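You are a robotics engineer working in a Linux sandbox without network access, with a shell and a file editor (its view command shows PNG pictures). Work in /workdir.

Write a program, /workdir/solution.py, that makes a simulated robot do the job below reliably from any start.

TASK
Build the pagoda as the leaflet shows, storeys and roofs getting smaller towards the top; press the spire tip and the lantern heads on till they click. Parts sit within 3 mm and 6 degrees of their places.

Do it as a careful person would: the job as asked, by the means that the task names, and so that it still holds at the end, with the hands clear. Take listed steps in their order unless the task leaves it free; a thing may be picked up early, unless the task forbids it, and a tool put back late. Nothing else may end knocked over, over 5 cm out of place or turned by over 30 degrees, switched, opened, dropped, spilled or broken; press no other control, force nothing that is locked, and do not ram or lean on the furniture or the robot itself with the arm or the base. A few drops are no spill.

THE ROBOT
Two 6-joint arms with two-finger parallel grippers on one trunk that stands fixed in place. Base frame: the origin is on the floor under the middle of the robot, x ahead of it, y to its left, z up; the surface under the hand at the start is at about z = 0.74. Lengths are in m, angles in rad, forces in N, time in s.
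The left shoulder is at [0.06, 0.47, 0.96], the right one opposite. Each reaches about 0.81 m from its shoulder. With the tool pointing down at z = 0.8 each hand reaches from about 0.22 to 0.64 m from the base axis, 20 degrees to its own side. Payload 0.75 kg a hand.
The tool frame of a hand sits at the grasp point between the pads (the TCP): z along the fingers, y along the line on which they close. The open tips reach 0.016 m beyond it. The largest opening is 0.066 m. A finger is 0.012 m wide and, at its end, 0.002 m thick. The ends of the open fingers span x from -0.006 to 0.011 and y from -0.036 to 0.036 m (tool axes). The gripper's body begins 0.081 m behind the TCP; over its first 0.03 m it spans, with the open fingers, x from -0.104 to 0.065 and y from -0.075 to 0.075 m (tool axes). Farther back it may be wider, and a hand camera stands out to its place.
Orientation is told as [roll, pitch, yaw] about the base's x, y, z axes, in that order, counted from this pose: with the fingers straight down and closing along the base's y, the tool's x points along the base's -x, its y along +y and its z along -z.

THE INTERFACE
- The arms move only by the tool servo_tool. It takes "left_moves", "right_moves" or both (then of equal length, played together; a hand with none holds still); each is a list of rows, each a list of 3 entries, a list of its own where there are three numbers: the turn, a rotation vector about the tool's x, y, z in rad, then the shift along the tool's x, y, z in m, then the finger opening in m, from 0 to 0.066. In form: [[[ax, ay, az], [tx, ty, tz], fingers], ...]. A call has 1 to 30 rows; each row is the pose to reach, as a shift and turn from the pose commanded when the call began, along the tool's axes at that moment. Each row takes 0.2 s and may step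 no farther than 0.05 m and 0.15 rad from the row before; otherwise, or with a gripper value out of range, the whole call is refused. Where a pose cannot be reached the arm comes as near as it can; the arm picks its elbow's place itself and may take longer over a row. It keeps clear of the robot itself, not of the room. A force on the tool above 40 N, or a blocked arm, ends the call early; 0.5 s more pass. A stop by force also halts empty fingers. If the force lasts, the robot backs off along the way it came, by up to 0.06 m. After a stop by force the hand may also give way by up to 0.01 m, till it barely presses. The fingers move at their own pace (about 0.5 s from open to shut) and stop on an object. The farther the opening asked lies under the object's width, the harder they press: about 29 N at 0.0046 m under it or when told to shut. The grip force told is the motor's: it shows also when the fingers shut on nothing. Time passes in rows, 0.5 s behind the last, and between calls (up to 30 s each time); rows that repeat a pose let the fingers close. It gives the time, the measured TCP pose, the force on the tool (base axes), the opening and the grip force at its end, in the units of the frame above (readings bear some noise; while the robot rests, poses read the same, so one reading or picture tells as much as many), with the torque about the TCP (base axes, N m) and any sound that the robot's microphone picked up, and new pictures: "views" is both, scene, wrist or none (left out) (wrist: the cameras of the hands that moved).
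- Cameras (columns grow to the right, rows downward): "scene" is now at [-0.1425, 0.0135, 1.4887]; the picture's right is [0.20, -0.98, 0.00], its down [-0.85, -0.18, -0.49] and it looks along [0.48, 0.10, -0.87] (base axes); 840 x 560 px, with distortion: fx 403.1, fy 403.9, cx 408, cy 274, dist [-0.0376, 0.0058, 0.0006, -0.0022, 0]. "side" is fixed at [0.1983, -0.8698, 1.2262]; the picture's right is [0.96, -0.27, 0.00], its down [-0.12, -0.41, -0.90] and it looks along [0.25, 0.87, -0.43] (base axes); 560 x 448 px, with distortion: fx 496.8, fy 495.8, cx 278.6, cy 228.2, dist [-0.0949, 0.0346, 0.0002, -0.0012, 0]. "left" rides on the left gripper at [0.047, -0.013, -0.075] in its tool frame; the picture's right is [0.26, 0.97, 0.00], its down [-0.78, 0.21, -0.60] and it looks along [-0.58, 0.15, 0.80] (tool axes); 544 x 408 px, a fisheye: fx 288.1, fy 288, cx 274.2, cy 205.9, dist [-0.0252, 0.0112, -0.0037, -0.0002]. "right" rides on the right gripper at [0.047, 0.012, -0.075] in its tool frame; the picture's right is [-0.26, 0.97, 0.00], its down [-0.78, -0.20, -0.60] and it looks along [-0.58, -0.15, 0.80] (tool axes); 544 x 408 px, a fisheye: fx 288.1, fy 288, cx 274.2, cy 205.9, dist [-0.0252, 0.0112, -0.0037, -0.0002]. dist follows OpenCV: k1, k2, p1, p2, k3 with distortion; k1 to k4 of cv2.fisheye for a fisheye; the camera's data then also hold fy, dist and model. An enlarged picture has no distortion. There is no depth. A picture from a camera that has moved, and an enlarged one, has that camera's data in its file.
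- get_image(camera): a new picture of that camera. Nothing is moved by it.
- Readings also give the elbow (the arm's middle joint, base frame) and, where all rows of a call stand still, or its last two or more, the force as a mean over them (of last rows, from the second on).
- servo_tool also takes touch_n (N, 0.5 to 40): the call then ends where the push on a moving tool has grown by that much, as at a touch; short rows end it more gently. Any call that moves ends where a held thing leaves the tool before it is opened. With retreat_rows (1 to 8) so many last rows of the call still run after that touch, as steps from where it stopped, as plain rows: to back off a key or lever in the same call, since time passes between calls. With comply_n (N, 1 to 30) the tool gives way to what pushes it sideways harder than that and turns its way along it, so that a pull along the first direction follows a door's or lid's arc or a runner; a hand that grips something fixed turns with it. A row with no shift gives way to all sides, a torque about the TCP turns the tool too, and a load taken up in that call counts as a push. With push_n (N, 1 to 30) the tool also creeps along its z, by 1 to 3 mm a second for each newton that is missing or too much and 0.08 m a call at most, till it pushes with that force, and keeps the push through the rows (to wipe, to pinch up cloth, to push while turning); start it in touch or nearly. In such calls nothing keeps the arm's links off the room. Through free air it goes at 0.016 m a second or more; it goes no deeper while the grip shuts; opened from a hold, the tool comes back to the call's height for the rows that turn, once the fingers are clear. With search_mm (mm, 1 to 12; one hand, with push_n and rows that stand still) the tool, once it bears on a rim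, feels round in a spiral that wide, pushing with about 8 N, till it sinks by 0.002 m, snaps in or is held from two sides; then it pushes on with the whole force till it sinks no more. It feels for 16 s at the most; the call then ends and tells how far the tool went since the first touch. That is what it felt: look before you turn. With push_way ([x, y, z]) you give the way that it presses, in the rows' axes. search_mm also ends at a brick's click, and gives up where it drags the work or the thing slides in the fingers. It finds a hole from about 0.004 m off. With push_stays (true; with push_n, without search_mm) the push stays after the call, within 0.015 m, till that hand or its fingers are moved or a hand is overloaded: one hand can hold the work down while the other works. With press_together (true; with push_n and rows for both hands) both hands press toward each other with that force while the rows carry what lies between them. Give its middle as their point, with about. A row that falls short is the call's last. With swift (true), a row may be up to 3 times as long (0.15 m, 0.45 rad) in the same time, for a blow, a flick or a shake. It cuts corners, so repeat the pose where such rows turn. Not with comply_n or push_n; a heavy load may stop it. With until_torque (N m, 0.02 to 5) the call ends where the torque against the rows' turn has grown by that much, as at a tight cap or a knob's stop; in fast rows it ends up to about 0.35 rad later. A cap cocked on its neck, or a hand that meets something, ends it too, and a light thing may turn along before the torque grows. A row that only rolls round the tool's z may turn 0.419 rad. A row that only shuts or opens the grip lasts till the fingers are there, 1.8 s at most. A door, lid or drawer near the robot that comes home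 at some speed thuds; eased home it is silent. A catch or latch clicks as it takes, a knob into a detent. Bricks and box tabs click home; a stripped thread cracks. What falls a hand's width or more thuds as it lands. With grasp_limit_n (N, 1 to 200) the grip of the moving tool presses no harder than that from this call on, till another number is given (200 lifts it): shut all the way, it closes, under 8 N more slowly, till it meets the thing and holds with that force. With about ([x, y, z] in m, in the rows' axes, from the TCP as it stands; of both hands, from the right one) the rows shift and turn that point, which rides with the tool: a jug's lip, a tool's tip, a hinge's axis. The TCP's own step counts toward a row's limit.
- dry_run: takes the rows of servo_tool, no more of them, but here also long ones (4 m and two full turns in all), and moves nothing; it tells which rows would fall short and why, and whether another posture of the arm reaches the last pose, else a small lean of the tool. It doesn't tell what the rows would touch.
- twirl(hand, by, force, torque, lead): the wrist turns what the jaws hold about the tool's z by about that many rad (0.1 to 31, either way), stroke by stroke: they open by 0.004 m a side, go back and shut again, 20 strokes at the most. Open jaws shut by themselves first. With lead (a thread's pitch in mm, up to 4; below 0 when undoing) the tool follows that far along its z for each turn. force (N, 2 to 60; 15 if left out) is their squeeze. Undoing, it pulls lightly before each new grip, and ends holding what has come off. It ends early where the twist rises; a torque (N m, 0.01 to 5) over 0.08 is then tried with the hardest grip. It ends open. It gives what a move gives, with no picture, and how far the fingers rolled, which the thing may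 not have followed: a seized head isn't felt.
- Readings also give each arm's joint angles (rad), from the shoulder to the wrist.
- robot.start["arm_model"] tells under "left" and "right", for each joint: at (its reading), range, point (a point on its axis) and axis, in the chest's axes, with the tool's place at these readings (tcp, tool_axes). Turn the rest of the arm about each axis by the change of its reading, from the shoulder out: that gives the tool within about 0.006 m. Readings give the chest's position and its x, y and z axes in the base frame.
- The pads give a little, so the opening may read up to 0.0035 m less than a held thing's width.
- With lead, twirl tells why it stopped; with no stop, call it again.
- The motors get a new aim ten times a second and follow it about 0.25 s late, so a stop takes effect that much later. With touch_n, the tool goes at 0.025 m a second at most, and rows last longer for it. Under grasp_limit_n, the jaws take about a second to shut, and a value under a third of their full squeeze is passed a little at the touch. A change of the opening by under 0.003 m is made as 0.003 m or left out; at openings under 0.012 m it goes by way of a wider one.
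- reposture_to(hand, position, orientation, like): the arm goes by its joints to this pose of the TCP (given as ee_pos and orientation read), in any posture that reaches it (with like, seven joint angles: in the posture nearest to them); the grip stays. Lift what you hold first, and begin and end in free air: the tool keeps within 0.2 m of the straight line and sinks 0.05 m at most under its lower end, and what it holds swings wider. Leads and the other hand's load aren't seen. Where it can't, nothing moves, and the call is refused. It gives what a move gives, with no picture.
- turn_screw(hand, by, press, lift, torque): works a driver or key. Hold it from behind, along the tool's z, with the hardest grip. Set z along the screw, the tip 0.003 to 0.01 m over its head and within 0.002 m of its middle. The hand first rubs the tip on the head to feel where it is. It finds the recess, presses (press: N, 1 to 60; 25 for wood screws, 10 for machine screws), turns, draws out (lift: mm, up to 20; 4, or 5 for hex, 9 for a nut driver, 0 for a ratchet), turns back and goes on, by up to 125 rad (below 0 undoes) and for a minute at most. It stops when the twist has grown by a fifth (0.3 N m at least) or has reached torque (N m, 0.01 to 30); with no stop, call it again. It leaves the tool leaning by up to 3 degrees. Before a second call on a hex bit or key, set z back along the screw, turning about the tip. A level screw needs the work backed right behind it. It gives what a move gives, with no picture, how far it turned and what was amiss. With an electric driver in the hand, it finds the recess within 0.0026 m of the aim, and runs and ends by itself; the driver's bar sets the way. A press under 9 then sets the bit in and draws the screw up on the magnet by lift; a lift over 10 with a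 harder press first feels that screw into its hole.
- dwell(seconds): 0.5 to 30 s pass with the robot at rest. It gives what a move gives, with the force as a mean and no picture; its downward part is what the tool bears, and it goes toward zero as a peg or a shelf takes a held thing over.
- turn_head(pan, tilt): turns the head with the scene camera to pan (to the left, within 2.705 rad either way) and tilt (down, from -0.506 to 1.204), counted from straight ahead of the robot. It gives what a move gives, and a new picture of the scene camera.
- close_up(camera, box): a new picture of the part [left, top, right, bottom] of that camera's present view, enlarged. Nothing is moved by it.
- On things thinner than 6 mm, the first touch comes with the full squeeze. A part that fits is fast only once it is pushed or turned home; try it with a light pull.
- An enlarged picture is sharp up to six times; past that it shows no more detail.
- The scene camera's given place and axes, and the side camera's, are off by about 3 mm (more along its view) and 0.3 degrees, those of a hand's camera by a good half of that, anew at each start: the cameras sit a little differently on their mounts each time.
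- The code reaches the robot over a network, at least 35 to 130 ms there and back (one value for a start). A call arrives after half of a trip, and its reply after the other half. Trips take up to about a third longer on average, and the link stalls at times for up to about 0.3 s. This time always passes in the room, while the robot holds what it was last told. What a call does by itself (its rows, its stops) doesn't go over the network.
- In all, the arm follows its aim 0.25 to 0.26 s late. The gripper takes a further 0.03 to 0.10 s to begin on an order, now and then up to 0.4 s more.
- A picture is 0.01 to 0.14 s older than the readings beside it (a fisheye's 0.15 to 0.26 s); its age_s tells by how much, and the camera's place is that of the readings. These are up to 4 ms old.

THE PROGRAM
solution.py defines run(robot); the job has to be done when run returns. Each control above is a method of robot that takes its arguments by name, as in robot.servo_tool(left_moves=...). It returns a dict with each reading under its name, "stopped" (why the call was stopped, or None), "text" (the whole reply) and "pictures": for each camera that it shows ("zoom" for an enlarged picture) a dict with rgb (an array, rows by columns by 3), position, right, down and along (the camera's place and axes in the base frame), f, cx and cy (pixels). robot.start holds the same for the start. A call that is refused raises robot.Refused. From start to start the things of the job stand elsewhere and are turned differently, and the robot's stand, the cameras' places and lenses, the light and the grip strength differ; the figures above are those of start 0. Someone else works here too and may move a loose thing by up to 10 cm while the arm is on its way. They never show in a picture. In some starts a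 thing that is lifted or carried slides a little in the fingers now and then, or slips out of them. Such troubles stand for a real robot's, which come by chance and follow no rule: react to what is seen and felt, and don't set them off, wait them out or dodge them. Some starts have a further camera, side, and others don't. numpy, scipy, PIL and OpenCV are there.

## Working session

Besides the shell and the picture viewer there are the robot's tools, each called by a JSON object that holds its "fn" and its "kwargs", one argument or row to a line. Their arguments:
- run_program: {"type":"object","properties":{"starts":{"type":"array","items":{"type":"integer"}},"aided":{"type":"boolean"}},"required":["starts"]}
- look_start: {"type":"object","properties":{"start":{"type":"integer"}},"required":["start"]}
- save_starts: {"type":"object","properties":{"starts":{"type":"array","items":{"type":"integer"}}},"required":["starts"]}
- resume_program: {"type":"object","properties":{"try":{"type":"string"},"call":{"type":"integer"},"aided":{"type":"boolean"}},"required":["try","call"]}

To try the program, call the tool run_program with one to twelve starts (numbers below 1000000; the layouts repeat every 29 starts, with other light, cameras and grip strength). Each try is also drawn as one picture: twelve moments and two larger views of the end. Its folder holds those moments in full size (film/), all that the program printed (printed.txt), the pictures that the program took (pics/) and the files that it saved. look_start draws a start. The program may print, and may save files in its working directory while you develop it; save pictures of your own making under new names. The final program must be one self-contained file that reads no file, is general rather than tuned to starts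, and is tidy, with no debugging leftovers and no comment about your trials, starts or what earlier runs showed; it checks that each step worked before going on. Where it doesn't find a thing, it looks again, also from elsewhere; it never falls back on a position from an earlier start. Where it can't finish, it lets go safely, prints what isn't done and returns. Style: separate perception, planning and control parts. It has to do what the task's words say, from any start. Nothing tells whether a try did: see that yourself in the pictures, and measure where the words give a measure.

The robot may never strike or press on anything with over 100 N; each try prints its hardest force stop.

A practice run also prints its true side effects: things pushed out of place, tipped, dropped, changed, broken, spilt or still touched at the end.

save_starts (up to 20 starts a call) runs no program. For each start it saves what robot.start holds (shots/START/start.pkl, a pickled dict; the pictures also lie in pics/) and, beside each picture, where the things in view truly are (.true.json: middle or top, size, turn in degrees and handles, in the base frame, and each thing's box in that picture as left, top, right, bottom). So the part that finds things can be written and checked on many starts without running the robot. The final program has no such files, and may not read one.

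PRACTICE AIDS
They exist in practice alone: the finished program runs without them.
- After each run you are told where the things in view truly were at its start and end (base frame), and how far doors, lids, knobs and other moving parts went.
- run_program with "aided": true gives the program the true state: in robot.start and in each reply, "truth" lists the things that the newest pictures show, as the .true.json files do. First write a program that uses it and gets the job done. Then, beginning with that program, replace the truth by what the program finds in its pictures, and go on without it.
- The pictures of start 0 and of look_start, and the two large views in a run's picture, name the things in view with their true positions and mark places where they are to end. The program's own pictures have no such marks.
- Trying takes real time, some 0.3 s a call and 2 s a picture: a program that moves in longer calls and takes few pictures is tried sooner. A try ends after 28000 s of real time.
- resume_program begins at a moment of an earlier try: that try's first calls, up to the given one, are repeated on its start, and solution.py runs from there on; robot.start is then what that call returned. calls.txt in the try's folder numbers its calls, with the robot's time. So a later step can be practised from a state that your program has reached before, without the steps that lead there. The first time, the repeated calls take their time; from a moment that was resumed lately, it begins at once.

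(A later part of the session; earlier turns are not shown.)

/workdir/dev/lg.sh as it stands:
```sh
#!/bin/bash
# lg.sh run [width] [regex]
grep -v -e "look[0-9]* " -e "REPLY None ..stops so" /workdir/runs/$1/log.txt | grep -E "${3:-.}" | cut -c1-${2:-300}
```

{"fn": "run_program", "kwargs": {
  "starts": [273,274,277,281,282,283,289]
}}

```text
start 273: the program ran to its end; ended at 1908 s after 1370 calls; force stops 0; side effects: none; picture: runs/045_start273/film.png
truly, at the start (base frame, m): pagoda base middle [0.413, 0.245, 0.76], turned -90.0 degrees; stone stairs middle [0.28, 0.1, 0.761], turned -90.0 degrees; first storey middle [0.5, -0.07, 0.758], turned -90.0 degrees; first roof middle [0.5, 0.449, 0.762], turned 98.0 degrees; second storey middle [0.425, 0.1, 0.758], turned -90.0 degrees; second roof middle [0.364, 0.465, 0.762], turned -86.0 degrees; third storey middle [0.408, 0.03, 0.758], turned -173.0 degrees; third roof middle [0.541, 0.579, 0.762], turned -97.0 degrees; fourth storey middle [0.5, 0.1, 0.758], turned -90.0 degrees; fourth roof middle [0.271, 0.68, 0.757], turned -3.0 degrees; fifth storey middle [0.521, 0.026, 0.758], turned -60.0 degrees; fifth roof middle [0.384, 0.595, 0.765], turned 93.0 degrees; spire middle [0.425, -0.075, 0.777], turned -90.0 degrees; spire ring middle [0.351, 0.068, 0.752], turned -100.0 degrees; spire ring middle [0.517, -0.151, 0.746], turned -70.0 degrees; spire ring middle [0.316, 0.001, 0.752], turned 15.0 degrees
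truly, at the end (base frame, m): pagoda base middle [0.414, 0.245, 0.76], turned -90.0 degrees; stone stairs middle [0.383, 0.245, 0.761], turned -90.0 degrees; first storey middle [0.439, 0.245, 0.784], turned 0.0 degrees; first roof middle [0.439, 0.244, 0.804], turned 90.0 degrees; second storey middle [0.439, 0.244, 0.821], turned 0.0 degrees; second roof middle [0.439, 0.244, 0.842], turned -180.0 degrees; third storey middle [0.439, 0.244, 0.859], turned -90.0 degrees; third roof middle [0.439, 0.243, 0.879], turned 91.0 degrees; fourth storey middle [0.439, 0.243, 0.896], turned 0.0 degrees; fourth roof middle [0.439, 0.243, 0.916], turned -180.0 degrees; fifth storey middle [0.439, 0.243, 0.933], turned -90.0 degrees; fifth roof middle [0.439, 0.243, 0.956], turned -90.0 degrees; spire middle [0.439, 0.244, 0.99], turned -130.0 degrees; spire ring middle [0.44, 0.244, 0.993], turned -68.0 degrees; spire ring middle [0.44, 0.244, 1.005], turned -88.0 degrees; spire ring middle [0.439, 0.244, 0.981], turned -112.0 degrees
Trouble: the spire doesn't go on.
Trouble: the spire doesn't go on.
Trouble: the spire doesn't go on.
Trouble: the spire doesn't go on.
The pagoda is built.
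calls 1370 looks 256 real 3076s cpu 430s

start 274: the program ran to its end; ended at 1588 s after 1014 calls; force stops 0; side effects: none; picture: runs/045_start274/film.png
truly, at the start (base frame, m): pagoda base middle [0.455, 0.009, 0.76], turned -96.0 degrees; stone stairs middle [0.33, -0.15, 0.761], turned -90.0 degrees; first storey middle [0.55, -0.32, 0.758], turned -90.0 degrees; first roof middle [0.551, 0.203, 0.762], turned -90.0 degrees; second storey middle [0.459, -0.176, 0.758], turned -69.0 degrees; second roof middle [0.412, 0.198, 0.762], turned -90.0 degrees; third storey middle [0.554, -0.412, 0.752], turned -125.0 degrees; third roof middle [0.56, 0.349, 0.762], turned -90.0 degrees; fourth storey middle [0.559, -0.179, 0.758], turned -79.0 degrees; fourth roof middle [0.328, 0.325, 0.762], turned 105.0 degrees; fifth storey middle [0.708, -0.268, 0.752], turned 57.0 degrees; fifth roof middle [0.446, 0.348, 0.765], turned -90.0 degrees; spire middle [0.475, -0.325, 0.777], turned -90.0 degrees; spire ring middle [0.4, -0.15, 0.752], turned -90.0 degrees; spire ring middle [0.452, -0.404, 0.746], turned -107.0 degrees; spire ring middle [0.481, -0.278, 0.752], turned 134.0 degrees
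truly, at the end (base frame, m): pagoda base middle [0.453, 0.007, 0.76], turned -95.0 degrees; stone stairs middle [0.422, 0.009, 0.761], turned -95.0 degrees; first storey middle [0.478, 0.005, 0.784], turned -95.0 degrees; first roof middle [0.478, 0.005, 0.804], turned -4.0 degrees; second storey middle [0.478, 0.005, 0.821], turned -94.0 degrees; second roof middle [0.477, 0.005, 0.842], turned 86.0 degrees; third storey middle [0.477, 0.005, 0.859], turned -94.0 degrees; third roof middle [0.477, 0.005, 0.879], turned -5.0 degrees; fourth storey middle [0.477, 0.005, 0.896], turned -95.0 degrees; fourth roof middle [0.477, 0.005, 0.916], turned -5.0 degrees; fifth storey middle [0.477, 0.005, 0.933], turned 85.0 degrees; fifth roof middle [0.477, 0.005, 0.956], turned 85.0 degrees; spire middle [0.477, 0.005, 0.99], turned -128.0 degrees; spire ring middle [0.477, 0.005, 0.981], turned 175.0 degrees; spire ring middle [0.477, 0.005, 0.993], turned -129.0 degrees; spire ring middle [0.477, 0.006, 1.005], turned 108.0 degrees
The pagoda is built.
calls 1014 looks 176 real 2358s cpu 204s

start 277: the program ran to its end; ended at 2092 s after 1171 calls; force stops 0; side effects: none; picture: runs/045_start277/film.png
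truly, at the start (base frame, m): pagoda base middle [0.515, 0.087, 0.76], turned -91.0 degrees; stone stairs middle [0.385, -0.092, 0.761], turned -93.0 degrees; first storey middle [0.597, -0.272, 0.758], turned -93.0 degrees; first roof middle [0.602, 0.26, 0.762], turned -90.0 degrees; second storey middle [0.53, -0.099, 0.758], turned -93.0 degrees; second roof middle [0.421, 0.27, 0.762], turned 72.0 degrees; third storey middle [0.526, -0.184, 0.758], turned -93.0 degrees; third roof middle [0.612, 0.406, 0.762], turned -90.0 degrees; fourth storey middle [0.605, -0.102, 0.758], turned -93.0 degrees; fourth roof middle [0.369, 0.442, 0.762], turned 76.0 degrees; fifth storey middle [0.588, -0.183, 0.758], turned -95.0 degrees; fifth roof middle [0.498, 0.406, 0.765], turned -90.0 degrees; spire middle [0.522, -0.274, 0.777], turned -93.0 degrees; spire ring middle [0.357, -0.219, 0.752], turned 86.0 degrees; spire ring middle [0.443, -0.133, 0.752], turned 32.0 degrees; spire ring middle [0.45, -0.205, 0.752], turned -93.0 degrees
truly, at the end (base frame, m): pagoda base middle [0.515, 0.087, 0.76], turned -91.0 degrees; stone stairs middle [0.484, 0.088, 0.761], turned -91.0 degrees; first storey middle [0.54, 0.087, 0.784], turned 179.0 degrees; first roof middle [0.539, 0.087, 0.804], turned -91.0 degrees; second storey middle [0.54, 0.087, 0.821], turned 179.0 degrees; second roof middle [0.54, 0.087, 0.842], turned -91.0 degrees; third storey middle [0.54, 0.087, 0.859], turned -91.0 degrees; third roof middle [0.54, 0.087, 0.879], turned -1.0 degrees; fourth storey middle [0.54, 0.087, 0.896], turned -91.0 degrees; fourth roof middle [0.54, 0.087, 0.916], turned -91.0 degrees; fifth storey middle [0.54, 0.087, 0.933], turned -91.0 degrees; fifth roof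 middle [0.54, 0.087, 0.956], turned 179.0 degrees; spire middle [0.539, 0.087, 0.99], turned -125.0 degrees; spire ring middle [0.539, 0.087, 0.981], turned 155.0 degrees; spire ring middle [0.538, 0.087, 1.005], turned 39.0 degrees; spire ring middle [0.539, 0.087, 0.993], turned -69.0 degrees
Trouble: the post 2 isn't as it was.
Trouble: the right arm was stopped: stopped in row 8 (right hand): the held thing left the tool; the commanded pose is now the measured one.
The pagoda is built.
calls 1171 looks 197 real 2796s cpu 283s

start 281: the program ran to its end; ended at 6392 s after 1797 calls; force stops 0; side effects: none; picture: runs/045_start281/film.png
truly, at the start (base frame, m): pagoda base middle [0.473, 0.06, 0.76], turned -175.0 degrees; stone stairs middle [0.395, -0.093, 0.761], turned 120.0 degrees; first storey middle [0.718, -0.211, 0.752], turned -140.0 degrees; first roof middle [0.565, 0.252, 0.762], turned -90.0 degrees; second storey middle [0.453, -0.092, 0.758], turned -176.0 degrees; second roof middle [0.426, 0.248, 0.762], turned -90.0 degrees; third storey middle [0.475, -0.185, 0.758], turned -90.0 degrees; third roof middle [0.597, 0.41, 0.762], turned -12.0 degrees; fourth storey middle [0.55, -0.1, 0.758], turned -90.0 degrees; fourth roof middle [0.351, 0.398, 0.762], turned -90.0 degrees; fifth storey middle [0.574, -0.253, 0.758], turned 3.0 degrees; fifth roof middle [0.461, 0.398, 0.765], turned -90.0 degrees; spire middle [0.475, -0.275, 0.777], turned -90.0 degrees; spire ring middle [0.3, -0.281, 0.752], turned 16.0 degrees; spire ring middle [0.365, -0.169, 0.752], turned -135.0 degrees; spire ring middle [0.471, -0.353, 0.746], turned -129.0 degrees
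truly, at the end (base frame, m): pagoda base middle [0.472, 0.061, 0.76], turned -174.0 degrees; stone stairs middle [0.468, 0.091, 0.761], turned -174.0 degrees; first storey middle [0.474, 0.036, 0.784], turned -84.0 degrees; first roof middle [0.475, 0.036, 0.804], turned 96.0 degrees; second storey middle [0.475, 0.037, 0.821], turned 96.0 degrees; second roof middle [0.475, 0.037, 0.842], turned 6.0 degrees; third storey middle [0.475, 0.037, 0.859], turned -84.0 degrees; third roof middle [0.474, 0.037, 0.879], turned -174.0 degrees; fourth storey middle [0.474, 0.037, 0.896], turned -174.0 degrees; fourth roof middle [0.474, 0.037, 0.916], turned 6.0 degrees; fifth storey middle [0.474, 0.037, 0.933], turned -84.0 degrees; fifth roof middle [0.474, 0.037, 0.956], turned 6.0 degrees; spire middle [0.474, 0.038, 0.99], turned 176.0 degrees; spire ring middle [0.473, 0.038, 1.005], turned -89.0 degrees; spire ring middle [0.473, 0.037, 0.993], turned 148.0 degrees; spire ring middle [0.474, 0.037, 0.981], turned 163.0 degrees
Trouble: the head 1 doesn't sit right.
Trouble: the head 1 isn't as it was.
Trouble: the head 1 isn't as it was.
Trouble: the head 1 isn't as it was.
Trouble: the head 1 can't be found.
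Trouble: the head 1 isn't as it was.
Trouble: the head 1 isn't as it was.
Trouble: the head 2 isn't as it was.
Trouble: the fingers didn't close on the post 1.
Trouble: the left hand has met something.
Trouble: the left hand has met something.
Trouble: no grip brings the post 1 to its seat.
Trouble: the left hand has met something.
Trouble: the post 1 isn't as it was.
Trouble: the head 2 isn't as it was.
Trouble: the post 1 isn't as it was.
Not done: head 1.
calls 1797 looks 349 real 10420s cpu 5092s

start 282: the program ran to its end; ended at 1751 s after 1050 calls; force stops 0; side effects: none; picture: runs/045_start282/film.png
truly, at the start (base frame, m): pagoda base middle [0.458, 0.122, 0.76], turned 90.0 degrees; stone stairs middle [0.308, -0.077, 0.761], turned -3.0 degrees; first storey middle [0.55, -0.22, 0.758], turned -90.0 degrees; first roof middle [0.557, 0.312, 0.762], turned -90.0 degrees; second storey middle [0.475, -0.05, 0.758], turned -90.0 degrees; second roof middle [0.418, 0.308, 0.762], turned -90.0 degrees; third storey middle [0.475, -0.135, 0.758], turned -90.0 degrees; third roof middle [0.595, 0.449, 0.762], turned 87.0 degrees; fourth storey middle [0.675, -0.14, 0.752], turned -50.0 degrees; fourth roof middle [0.343, 0.458, 0.762], turned -90.0 degrees; fifth storey middle [0.548, -0.112, 0.758], turned 18.0 degrees; fifth roof middle [0.469, 0.545, 0.759], turned -83.0 degrees; spire middle [0.475, -0.225, 0.777], turned -90.0 degrees; spire ring middle [0.4, -0.05, 0.752], turned -90.0 degrees; spire ring middle [0.372, -0.13, 0.752], turned -132.0 degrees; spire ring middle [0.363, -0.186, 0.752], turned -12.0 degrees
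truly, at the end (base frame, m): pagoda base middle [0.458, 0.122, 0.76], turned 90.0 degrees; stone stairs middle [0.488, 0.123, 0.761], turned 90.0 degrees; first storey middle [0.432, 0.123, 0.784], turned -90.0 degrees; first roof middle [0.432, 0.122, 0.804], turned -91.0 degrees; second storey middle [0.432, 0.123, 0.821], turned 179.0 degrees; second roof middle [0.432, 0.123, 0.842], turned 180.0 degrees; third storey middle [0.432, 0.122, 0.859], turned -90.0 degrees; third roof middle [0.432, 0.122, 0.879], turned 90.0 degrees; fourth storey middle [0.432, 0.122, 0.896], turned 0.0 degrees; fourth roof middle [0.431, 0.122, 0.916], turned 180.0 degrees; fifth storey middle [0.431, 0.122, 0.933], turned 90.0 degrees; fifth roof middle [0.431, 0.122, 0.956], turned 90.0 degrees; spire middle [0.431, 0.122, 0.99], turned -169.0 degrees; spire ring middle [0.431, 0.122, 0.993], turned -81.0 degrees; spire ring middle [0.431, 0.122, 0.981], turned -179.0 degrees; spire ring middle [0.431, 0.121, 1.005], turned 39.0 degrees
The pagoda is built.
calls 1050 looks 180 real 2449s cpu 273s

start 283: the program ran to its end; ended at 1851 s after 1041 calls; force stops 0; side effects: none; picture: runs/045_start283/film.png
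truly, at the start (base frame, m): pagoda base middle [0.435, 0.161, 0.76], turned -92.0 degrees; stone stairs middle [0.314, -0.249, 0.755], turned -176.0 degrees; first storey middle [0.55, -0.165, 0.758], turned -91.0 degrees; first roof middle [0.563, 0.348, 0.762], turned -92.0 degrees; second storey middle [0.478, 0.007, 0.758], turned -91.0 degrees; second roof middle [0.424, 0.351, 0.762], turned -92.0 degrees; third storey middle [0.476, -0.078, 0.758], turned -91.0 degrees; third roof middle [0.579, 0.494, 0.762], turned -92.0 degrees; fourth storey middle [0.553, 0.005, 0.758], turned -91.0 degrees; fourth roof middle [0.354, 0.483, 0.762], turned -168.0 degrees; fifth storey middle [0.572, -0.066, 0.758], turned -35.0 degrees; fifth roof middle [0.465, 0.499, 0.765], turned -92.0 degrees; spire middle [0.475, -0.168, 0.777], turned -91.0 degrees; spire ring middle [0.396, -0.263, 0.746], turned -95.0 degrees; spire ring middle [0.42, -0.006, 0.752], turned 151.0 degrees; spire ring middle [0.393, -0.09, 0.752], turned -139.0 degrees
truly, at the end (base frame, m): pagoda base middle [0.435, 0.161, 0.76], turned -92.0 degrees; stone stairs middle [0.404, 0.163, 0.761], turned -92.0 degrees; first storey middle [0.46, 0.16, 0.784], turned 88.0 degrees; first roof middle [0.46, 0.161, 0.804], turned -92.0 degrees; second storey middle [0.46, 0.161, 0.821], turned 178.0 degrees; second roof middle [0.46, 0.161, 0.842], turned 178.0 degrees; third storey middle [0.461, 0.16, 0.859], turned 88.0 degrees; third roof middle [0.46, 0.16, 0.879], turned 88.0 degrees; fourth storey middle [0.46, 0.161, 0.896], turned 88.0 degrees; fourth roof middle [0.461, 0.16, 0.916], turned 88.0 degrees; fifth storey middle [0.46, 0.161, 0.933], turned 88.0 degrees; fifth roof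 middle [0.46, 0.161, 0.956], turned 178.0 degrees; spire middle [0.46, 0.16, 0.99], turned -127.0 degrees; spire ring middle [0.46, 0.16, 1.005], turned -167.0 degrees; spire ring middle [0.46, 0.16, 0.981], turned 156.0 degrees; spire ring middle [0.46, 0.16, 0.993], turned -103.0 degrees
The pagoda is built.
calls 1041 looks 184 real 2577s cpu 280s

start 289: the program ran to its end; ended at 1696 s after 1022 calls; force stops 0; side effects: none; picture: runs/045_start289/film.png
truly, at the start (base frame, m): pagoda base middle [0.499, 0.06, 0.76], turned 177.0 degrees; stone stairs middle [0.363, -0.193, 0.761], turned 172.0 degrees; first storey middle [0.6, -0.27, 0.758], turned -90.0 degrees; first roof middle [0.607, 0.262, 0.762], turned -90.0 degrees; second storey middle [0.525, -0.1, 0.758], turned -90.0 degrees; second roof middle [0.473, 0.28, 0.762], turned 7.0 degrees; third storey middle [0.515, -0.165, 0.758], turned -93.0 degrees; third roof middle [0.633, 0.409, 0.762], turned -146.0 degrees; fourth storey middle [0.601, -0.158, 0.758], turned 123.0 degrees; fourth roof middle [0.372, 0.482, 0.757], turned 88.0 degrees; fifth storey middle [0.689, -0.224, 0.752], turned 106.0 degrees; fifth roof middle [0.493, 0.495, 0.759], turned 102.0 degrees; spire middle [0.525, -0.275, 0.777], turned -90.0 degrees; spire ring middle [0.45, -0.1, 0.752], turned -90.0 degrees; spire ring middle [0.464, -0.171, 0.752], turned -91.0 degrees; spire ring middle [0.502, -0.232, 0.752], turned 51.0 degrees
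truly, at the end (base frame, m): pagoda base middle [0.499, 0.06, 0.76], turned 177.0 degrees; stone stairs middle [0.501, 0.091, 0.761], turned 177.0 degrees; first storey middle [0.498, 0.036, 0.784], turned -93.0 degrees; first roof middle [0.498, 0.036, 0.804], turned -3.0 degrees; second storey middle [0.498, 0.035, 0.821], turned -93.0 degrees; second roof middle [0.498, 0.036, 0.842], turned -93.0 degrees; third storey middle [0.498, 0.035, 0.859], turned -93.0 degrees; third roof middle [0.498, 0.035, 0.879], turned -93.0 degrees; fourth storey middle [0.498, 0.035, 0.896], turned 87.0 degrees; fourth roof middle [0.498, 0.036, 0.916], turned -3.0 degrees; fifth storey middle [0.497, 0.036, 0.933], turned 87.0 degrees; fifth roof middle [0.497, 0.036, 0.956], turned -3.0 degrees; spire middle [0.497, 0.036, 0.99], turned 34.0 degrees; spire ring middle [0.497, 0.036, 0.993], turned -160.0 degrees; spire ring middle [0.497, 0.036, 0.981], turned -6.0 degrees; spire ring middle [0.497, 0.036, 1.005], turned -45.0 degrees
The pagoda is built.
calls 1022 looks 172 real 2374s cpu 249s
```

```bash
cd /workdir; dev/lg.sh 045_start281 330 | awk '/PICK head 1/{f=1} f' | head -75
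```

```text
[ 168   455] PICK head 1 left [305. 498. 761.] lean15 o36 q[0.08 0.35 2.31 0.06 0.74 0.1 ] 
[ 176   465]   approach up [-3.7 -0.8 -3.7] [-3.6 -0.2 -3.9] [-0.5 0.7 -0.2] n 4 tilt [-0.0 -0.4 0.3]
[ 179   469]   grasp w-2.0 [0.2 0.0 0.3 -0.0 0.1 -0.1]
[ 180   472] MOUNT head 1 left [528. 136. 797.] lean15 o36 q[-0.55  0.87  1.11 -0.25  1.02 -2.09] 
[ 193   504]   approach up [2.2 -1.4 1.3] [-0.0 -0.4 0.3] [-0.1 -0.4 0.1] n 6 tilt [0.1 0.1 -0.1]
[ 199   511]   lower [-0.3 -0.3 -14.4]2 [-0.6 0.4 -13.9]4 [-1.1 0.8 -13.9]3 [-1.4 1.5 -13.7]5 [-2.9 2.1 -13.5]7 [-2.7 1.5 -12.9]10 tilt [0.5 0.5 -0.2]
[ 208   528]   lower [0.6 6.2 -17.9]4 [0.0 5.9 -17.8]5 [0.0 5.9 -17.8]5 [-0.4 7.2 -16.7]8 [0.6 5.3 -16.8]9 tilt [0.6 0.4 0.4]
[ 215   544]   lower [2.1 3.6 -16.3]4 [1.4 3.9 -15.9]4 [0.4 4.5 -14.9]7 tilt [0.7 0.7 0.5]
[ 224   560]   lower [-0.8 -0.3 -15.3]-1 [-0.1 -1.4 -10.0]3 [1.7 -3.3 -6.0]3 [0.8 -1.8 -2.4]3 [-0.5 -1.1 0.1]-2 tilt [-0.2 -0.2 0.1]
[ 224   560]   press y-6 x2 [-0.64 1.16 0.51 0.06 1.58 -2.33]
[ 225   562]   push_on True pin in part [-1.0 1.1 13.2] tilt 16
[ 230   578]   seat head 1 [-2.2 -0.8 -9.4] tilt 31.0 truth err None
[ 230   578] PRINT Trouble: the head 1 doesn't sit right.
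[ 230   578] RECOVER
[ 240   640] SURVEY missing ['head 1'] 39s
[ 240   640] SEARCH head 1
[ 281  1491]   ENTER head 1 right [590 -298 756] tilt 136 0.56
[ 281  1517] PICK head 1 right [ 592. -302.  767.] lean20 o36 q[0.19 1.   0.98 0.37 1.23 0.77] 
[ 283  1543] PRINT Trouble: the head 1 isn't as it was.
[ 283  1543] RECOVER
[ 293  1601] SURVEY missing ['head 1'] 38s
[ 293  1601] SEARCH head 1
[ 335  2440]   ENTER head 1 right [553 -38 751] tilt 139 0.61
[ 335  2457] PICK head 1 right [551. -39. 765.] lean36 o31 q[ 0.61  1.04  1.    0.63  0.68 -1.38] 
[ 337  2483] PRINT Trouble: the head 1 isn't as it was.
[ 337  2483] RECOVER
[ 347  2534] SURVEY missing ['head 1'] 37s
[ 347  2534] SEARCH head 1
[ 388  3351]   ENTER head 1 right [553 -37 750] tilt 136 0.55
[ 388  3367] PICK head 1 right [551. -38. 761.] lean33 o31 q[ 0.63  1.04  0.98  0.5   0.67 -1.23] 
[ 390  3394] PRINT Trouble: the head 1 isn't as it was.
[ 390  3394] RECOVER
[ 401  3455] SURVEY missing ['head 1'] 43s
[ 401  3455] SEARCH head 1
[ 446  4329] PRINT Trouble: the head 1 can't be found.
[ 446  4329] RECOVER
[ 456  4395] SURVEY missing ['head 1'] 39s
[ 456  4395] SEARCH head 1
[ 497  5144]   ENTER head 1 right [553 -38 750] tilt 136 0.60
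[ 497  5166] PICK head 1 right [551. -44. 759.] lean33 o31 q[0.61 1.05 0.98 0.54 0.7  1.83] 
[ 500  5196] PRINT Trouble: the head 1 isn't as it was.
[ 500  5196] RECOVER
[ 511  5248] SURVEY missing ['head 1'] 37s
[ 511  5248] SEARCH head 1
[ 552  6095]   ENTER head 1 right [590 -295 756] tilt 136 0.58
[ 552  6131] PICK head 1 right [ 586. -295.  769.] lean20 o42 q[ 0.2   0.97  1.03  0.37  1.19 -2.33] 
[ 555  6159] PRINT Trouble: the head 1 isn't as it was.
[ 555  6159] RECOVER
[ 565  6217] SURVEY missing ['head 1'] 42s
[ 565  6221] PICK head 2 right [ 426. -217.  768.] lean0 o36 q[0.6  0.62 1.69 0.   0.84 0.6 ] 
[ 568  6251] PRINT Trouble: the head 2 isn't as it was.
[ 568  6251] RECOVER
[ 578  6270]   ENTER head 1 scene [334 -262 757] tilt 0 0.81
[ 578  6385] SURVEY missing ['head 2', 'post 1'] 120s
[ 578  6385] SEARCH post 1
[ 581  6432]   ENTER post 1 left [451 68 777] tilt 94 0.60
[ 581  6460] PICK post 1 left [452.  68. 790.] lean26 o23 q[-0.93  0.78  1.36  0.53  0.81 -1.32] 
[ 591  6490]   approach up [3.0 -1.2 -0.8] [0.3 -0.2 0.3] n 4 tilt [-0.1 -0.2 -0.1]
[ 596  6495] PRINT Trouble: the fingers didn't close on the post 1.
[ 596  6495] RECOVER
[ 606  6579] SURVEY missing ['head 2', 'post 1'] 70s
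[ 606  6579] SEARCH post 1
[ 617  6712]   ENTER post 1 right [548 182 746] tilt 90 0.54
[ 620  6796] PICK roof 1 left [566. 245. 784.] lean0 o35 q[-0.42  0.92  1.03 -0.    1.19  1.15] 
[ 629  6809]   approach up [0.8 -0.6 0.6] n 4 tilt [0.1 -0.2 0.0]
[ 633  6812]   grasp w-0.7 [0.0 0.3 0.7 -0.0 0.1 0.4]
[ 634  6816] PUT_DOWN roof 1 left [434. 552. 779.] lean0 o48 q[ 0.22  0.45  1.97 -0.    0.73 -0.05] 
[ 642  6831]   lower [-0.7 -0.3 -13.2]2 [-0.9 -0.3 -10.1]3 [-1.0 -0.2 -7.4]2 [-1.3 -0.4 -7.1]11 tilt [-0.1 0.1 0.2]
[ 646  6883] PICK post 1 left [554. 185. 762.] lean0 o36 q[-0.52  1.03  0.89  0.    1.23 -0.98] MAKESHIFT skew -45
[ 650  6910]   ENTER post 1 left [536 155 755] tilt 158 0.58
[ 650  6910]   RECONSIDERED post 1 left [536 155 755] tilt 90 -> 158 0.58
[ 650  6946] SEARCH post 1
[ 660  7065]   ENTER post 1 right [534 127 769] tilt 132 0.56
[ 663  7126] PICK post 1 left [539. 138. 776.] lean30 o29 q[-0.44  0.94  1.11 -0.59  1.01 -1.18] 
[ 674  7149]   approach up [1.7 -1.4 -0.8] [2.8 -2.2 -4.2] [-0.5 -0.8 0.2] n 4 tilt [0.1 -0.0 0.0]
```

```bash
cd /workdir && dev/lg.sh 045_start273 210 | awk '/PICK spire/{f=1} /PICK ring/{f=0} f' | grep -v approach | head -70
```

```text
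[ 612  1275] PICK spire left [425. -67. 810.] lean30 o19 q[-0.88  0.98  0.91 -0.43  0.87 -2.25] 
[ 627  1294]   grasp w-1.5 [-1.4 0.8 0.7 -0.4 -0.6 0.3]
[ 628  1297] MOUNT spire left [ 441.  254. 1023.] lean29 o19 q[-0.3   0.15  1.59 -0.51  1.28 -1.75] 
[ 639  1323]   lower [-0.9 1.0 -5.6]5 [-1.8 1.3 -5.6]8 tilt [0.5 0.4 -0.2]
[ 649  1348]   lower [-0.6 0.6 -5.3]5 [-1.3 1.1 -5.3]2 [-1.7 1.1 -5.1]8 tilt [0.5 0.3 -0.1]
[ 661  1368]   lower [-0.9 0.5 -5.4]5 [-0.7 1.7 -5.4]6 [-1.7 1.9 -5.0]12 tilt [0.7 0.3 -0.3]
[ 670  1384]   lower [-0.9 0.2 -5.2]6 [-1.3 1.4 -5.0]10 tilt [0.2 0.3 0.1]
[ 681  1404]   lower [-0.7 0.3 -5.4]4 [-1.1 2.1 -5.4]7 [-1.4 1.8 -5.1]9 tilt [0.7 0.1 -0.3]
[ 695  1426]   lower [-0.8 1.0 -5.5]5 [-2.3 1.8 -5.0]10 tilt [0.7 0.5 -0.3]
[ 706  1444]   lower [-0.2 0.8 -5.4]5 [-1.2 1.1 -5.3]8 tilt [0.5 0.3 0.0]
[ 718  1464]   lower [-1.5 0.9 -5.4]6 [-0.1 1.0 -5.3]7 tilt [0.3 0.3 0.4]
[ 720  1468] PRINT Trouble: the spire doesn't go on.
[ 720  1468] RECOVER
[ 729  1481] SURVEY missing [] 2s
[ 729  1484] MOUNT spire left [ 444.  254. 1021.] lean30 o32 q[-0.29  0.18  1.56 -0.54  1.32 -1.48] 
[ 742  1520]   lower [-0.3 -0.4 -5.2]2 [-1.6 1.1 -4.8]11 tilt [0.4 0.2 -0.1]
[ 754  1542]   lower [-0.2 -0.2 -4.9]4 [-1.3 1.8 -4.7]9 tilt [0.4 0.4 0.0]
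[ 765  1563]   lower [-0.6 0.8 -4.8]6 [0.8 0.7 -4.7]6 [0.6 0.5 -4.6]8 tilt [0.1 0.1 0.4]
[ 775  1583]   lower [-0.4 0.3 -4.9]6 [-1.8 1.1 -4.4]10 tilt [0.2 0.2 -0.3]
[ 785  1602]   lower [-0.4 -0.2 -4.7]4 [-1.8 1.8 -4.4]10 tilt [0.6 0.5 -0.0]
[ 793  1620]   lower [-0.1 0.4 -4.6]3 [-1.5 0.9 -4.3]8 tilt [0.5 0.4 -0.2]
[ 801  1637]   lower [-0.9 0.3 -4.4]6 [-0.8 0.3 -4.2]8 tilt [0.1 0.3 0.0]
[ 811  1656]   lower [-0.7 0.2 -4.7]5 [-1.8 2.4 -4.0]10 tilt [0.6 0.6 -0.1]
[ 813  1661] PRINT Trouble: the spire doesn't go on.
[ 813  1661] RECOVER
[ 822  1676] SURVEY missing [] 2s
[ 822  1678] MOUNT spire left [ 445.  254. 1021.] lean30 o32 q[-0.29  0.19  1.55 -0.54  1.32 -1.48] 
[ 833  1710]   lower [-1.2 1.1 -4.8]6 [-1.0 1.0 -4.7]7 tilt [0.5 -0.0 -0.1]
[ 841  1726]   lower [-0.6 3.4 -4.8]7 [1.4 2.7 -4.4]8 tilt [0.5 -0.2 0.4]
[ 854  1746]   lower [-0.9 0.4 -4.6]6 [0.2 1.1 -4.5]8 tilt [0.3 0.2 0.1]
[ 865  1768]   lower [-0.3 -0.4 -4.4]2 [-1.4 1.2 -4.2]7 [-0.6 1.0 -3.8]10 tilt [0.4 0.4 0.1]
[ 875  1785]   lower [-0.6 -0.3 -4.5]5 [-1.7 1.8 -4.3]8 tilt [0.4 0.4 -0.2]
[ 885  1802]   lower [0.1 0.0 -4.5]2 [-0.7 3.7 -3.8]8 tilt [0.8 0.2 0.1]
[ 895  1820]   lower [0.0 -0.1 -3.9]5 [-0.8 2.2 -4.0]7 tilt [0.4 0.2 -0.1]
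[ 907  1843]   lower [-0.5 0.3 -3.8]4 [-0.1 1.1 -3.7]3 [-1.1 1.4 -3.7]6 [-1.4 1.7 -3.3]12 tilt [0.8 0.3 -0.5]
[ 909  1848] PRINT Trouble: the spire doesn't go on.
[ 909  1848] RECOVER
[ 918  1861] SURVEY missing [] 2s
[ 918  1863] MOUNT spire left [ 445.  254. 1021.] lean31 o32 q[-0.28  0.19  1.55 -0.54  1.33 -1.48] 
[ 930  1896]   lower [-1.0 0.7 -4.7]7 [-1.1 0.9 -4.7]8 tilt [0.3 0.3 0.1]
[ 941  1917]   lower [-0.0 1.7 -4.8]5 [0.0 1.2 -4.8]3 [-0.9 1.1 -4.6]8 tilt [0.5 0.6 0.1]
[ 950  1934]   lower [-0.3 1.8 -4.5]4 [-1.4 1.9 -4.3]8 tilt [0.3 0.5 0.1]
[ 962  1957]   lower [-0.7 0.3 -4.2]6 [-0.5 0.1 -4.1]7 [-0.4 0.0 -3.9]11 tilt [-0.0 0.3 0.3]
[ 972  1977]   lower [-0.3 -0.0 -4.2]2 [-2.2 1.6 -3.8]8 tilt [0.9 0.3 -0.6]
[ 982  1995]   lower [0.1 0.1 -4.3]2 [-1.2 1.0 -4.0]7 tilt [0.3 0.5 0.1]
[ 993  2019]   lower [-1.0 -0.0 -4.2]4 [-1.4 1.7 -4.2]7 [-1.0 2.9 -3.8]9 tilt [0.5 0.3 0.1]
[1005  2039]   lower [-0.2 -0.1 -5.5]3 [-1.7 0.8 -5.1]9 tilt [0.2 0.6 -0.1]
[1007  2043] PRINT Trouble: the spire doesn't go on.
[1007  2043] RECOVER
[1016  2058] SURVEY missing [] 2s
[1016  2126] PUT_DOWN spire left [461.  29. 763.] lean57 o32 q[-1.11  1.08  1.13  1.21  1.07 -2.05] 
[1022  2173]   lower [1.2 0.2 -7.5]7 [1.1 0.4 -7.6]9 tilt [0.1 -0.0 -0.1]
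[1026  2183] RECOVER
[1037  2203]   seat roof 5 [-0.3 -3.6 -0.1] tilt 0.3 truth err None
[1037  2203] SURVEY missing [] 3s
[1037  2203] PICK roof 5 left [445. 237. 979.] lean0 o35 q[-0.54  0.33  1.39 -0.    1.42 -0.54] 
[1048  2236]   grasp w-0.9 [0.6 -0.4 0.8 0.0 0.3 -0.0]
[1049  2241] MOUNT roof 5 left [442. 238. 978.] lean0 o35 q[-0.55  0.32  1.41  0.01  1.41  1.03] 
[1062  2268]   lower [-0.1 -0.2 -4.9]2 [-0.6 -0.4 -4.2]9 tilt [0.1 0.3 -0.3]
[1071  2284]   lower [-0.1 0.2 -4.3]3 [-1.3 0.6 -3.8]11 tilt [0.2 0.4 0.1]
[1082  2301]   lower [0.2 0.3 -3.4]2 [-0.1 0.5 0.3]3 tilt [0.0 -0.0 0.1]
[1084  2307]   lower [0.1 -0.3 -1.4]1 [-0.2 0.2 0.2]2 tilt [0.2 0.0 0.0]
[1088  2319]   seat roof 5 [-1.0 -1.3 -1.3] tilt 0.3 truth err None
[1088  2322] PICK spire left [475.  31. 760.] lean30 o32 q[-0.97  1.04  0.97  0.58  1.01  1.65] 
[1099  2345]   grasp w-0.8 [0.3 1.5 -0.4 -0.4 0.1 0.2]
[1100  2348] MOUNT spire left [ 448.  251. 1007.] lean60 o19 q[-0.15  0.49  1.38 -0.95  1.73  2.03] 
[1114  2374]   lower [0.6 0.1 -3.1]4 [0.7 0.1 0.9]2 tilt [0.2 -0.2 0.1]
[1116  2377]   lower [0.3 0.3 -5.5]3 [0.7 0.0 -0.8]2 tilt [0.1 -0.2 -0.1]
[1121  2385]   seat spire [0.8 -0.6 0.4] tilt 1.8 truth err None
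```

```bash
cd /workdir && awk '/\[ 180 /{f=1} /\[ 240 /{f=0} f' runs/045_start281/log.txt | cut -c1-260 | head -60; cat dev/lk.py
```

```text
[ 180   472] MOUNT head 1 left [528. 136. 797.] lean15 o36 q[-0.55  0.87  1.11 -0.25  1.02 -2.09] 
[ 183   485]   look33 left f288 0.7s x1: base 0.74/156/0.6/s1, stairs 0.73/88/0.5/s1, head 1 0.68/82/0.3/s1, post 1 0.61/78/0.5/s0, post 2 0.74/79/0.8/s1, roof 1 0.95/32/0.2/s0, roof tray 0.76/14/0.1/s0, roof 2 0.88/19/0.5/s1, roof 5 0.85/47/0.2/s0  
[ 184   487]   look34 left f1302 0.2s x1: post 1 0.80/78/1.1/s4, head 1 0.79/34/0.2/s1, base 0.84/30/0.2/s1  
[ 186   492]   look35 left f288 0.4s x1: base 0.76/133/0.2/s1, stairs 0.72/88/0.2/s0, head 1 0.61/83/0.4/s1, post 2 0.72/79/0.4/s0, post 1 0.41/32/1.2/s0, roof 1 0.94/27/0.3/s1, roof 2 0.93/31/0.0/s0, roof tray 0.83/12/0.0/s0, roof 5 0.83/31/0.1/s0  
[ 187   495]   look36 left f1475 0.9s x3: head 1 0.66/83/0.2/s2, post 1 0.44/33/0.5/s2, base 0.86/13/0.1/s1  
[ 193   504]   approach up [2.2 -1.4 1.3] [-0.0 -0.4 0.3] [-0.1 -0.4 0.1] n 6 tilt [0.1 0.1 -0.1]
[ 199   511]   lower [-0.3 -0.3 -14.4]2 [-0.6 0.4 -13.9]4 [-1.1 0.8 -13.9]3 [-1.4 1.5 -13.7]5 [-2.9 2.1 -13.5]7 [-2.7 1.5 -12.9]10 tilt [0.5 0.5 -0.2]
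[ 201   514]   look37 left f288 1.5s x4: base 0.55/134/0.3/s3, stairs 0.57/88/0.6/s2, head 1 0.65/86/1.8/s2, post 2 0.66/81/4.0/s16, roof 1 0.83/29/0.6/s4, roof 2 0.92/28/0.4/s2, roof tray 0.84/12/0.2/s1, roof 5 0.97/11/0.2/s1  
[ 202   518]   look38 left f1471 0.2s x1: head 1 0.81/97/2.1/s4  
[ 208   528]   lower [0.6 6.2 -17.9]4 [0.0 5.9 -17.8]5 [0.0 5.9 -17.8]5 [-0.4 7.2 -16.7]8 [0.6 5.3 -16.8]9 tilt [0.6 0.4 0.4]
[ 210   533]   look39 left f288 2.0s x4: base 0.73/125/1.0/s7, head 1 0.68/104/0.3/s1, post 2 0.69/78/2.0/s8, stairs 0.85/73/1.6/s19, post 1 NO, roof 5 0.73/158/1.2/s5, roof 1 0.88/27/0.2/s1, roof 2 0.90/30/0.2/s1, roof tray 0.73/35/0.2/s3, roof 4 0.68/34/0.2/
[ 211   537]   look40 left f1387 0.8s x3: head 1 0.81/104/0.2/s3, base NO, post 1 NO  
[ 215   544]   lower [2.1 3.6 -16.3]4 [1.4 3.9 -15.9]4 [0.4 4.5 -14.9]7 tilt [0.7 0.7 0.5]
[ 217   547]   look41 left f288 0.5s x1: head 1 0.65/104/0.1/s1, base 0.83/99/0.7/s6, post 2 0.69/77/1.9/s3, stairs 0.85/73/0.3/s1, roof 5 0.68/156/1.1/s12, roof 1 0.93/27/0.4/s2, post 1 NO, roof tray 0.66/35/0.2/s1, roof 2 0.90/28/0.1/s0, roof 4 0.67/29/0.2/s
[ 218   549]   look42 left f1342 0.9s x3: head 1 0.77/98/0.2/s0, base NO, post 1 NO  
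[ 224   560]   lower [-0.8 -0.3 -15.3]-1 [-0.1 -1.4 -10.0]3 [1.7 -3.3 -6.0]3 [0.8 -1.8 -2.4]3 [-0.5 -1.1 0.1]-2 tilt [-0.2 -0.2 0.1]
[ 224   560]   press y-6 x2 [-0.64 1.16 0.51 0.06 1.58 -2.33]
[ 225   561]   look43 left f1458 0.5s x2: head 1 0.67/89/0.4/s4, base NO  
[ 225   562]   push_on True pin in part [-1.0 1.1 13.2] tilt 16
[ 229   574]   look44 left f288 2.1s x4: base 0.72/119/0.5/s3, head 1 0.43/104/10.9/s14, post 2 0.74/76/1.9/s1, stairs 0.82/73/1.6/s14, roof 5 0.74/159/1.0/s7, roof 2 0.87/49/0.3/s2, roof 1 0.96/33/0.5/s3, roof tray 0.73/60/0.3/s3, post 1 NO, roof 4 0.75/78/0.
[ 230   577]   look45 left f1306 0.8s x3: head 1 NO, base 0.80/19/0.2/s2, post 1 NO MISSING {'head 1'}
[ 230   578]   seat head 1 [-2.2 -0.8 -9.4] tilt 31.0 truth err None
[ 230   578] PRINT Trouble: the head 1 doesn't sit right.
[ 230   578] RECOVER
# lk.py run cols look[:name[:half[:dots]]] ...
exec(open('/workdir/dev/common.py').read())
ims=[]
for a in sys.argv[3:]:
    p=a.split(':'); w,v,d=load_look(sys.argv[1],int(p[0]))
    if len(p)>1 and p[1]:
        half=int(p[2]) if len(p)>2 else 68; im=crop(w,v,p[1].replace('_',' '),half=half,scale=max(1,round(272/half)),names=sorted(w.things),dots=len(p)<4)
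    else: im=overlay(w,v,label=False,names=['base'] if len(p)>3 else None) if len(p)<4 else v.rgb.astype(np.uint8)
    cv2.putText(im,p[0],(5,20),0,.7,(255,255,0),2); ims.append(im)
save(ims,int(sys.argv[2]))
```

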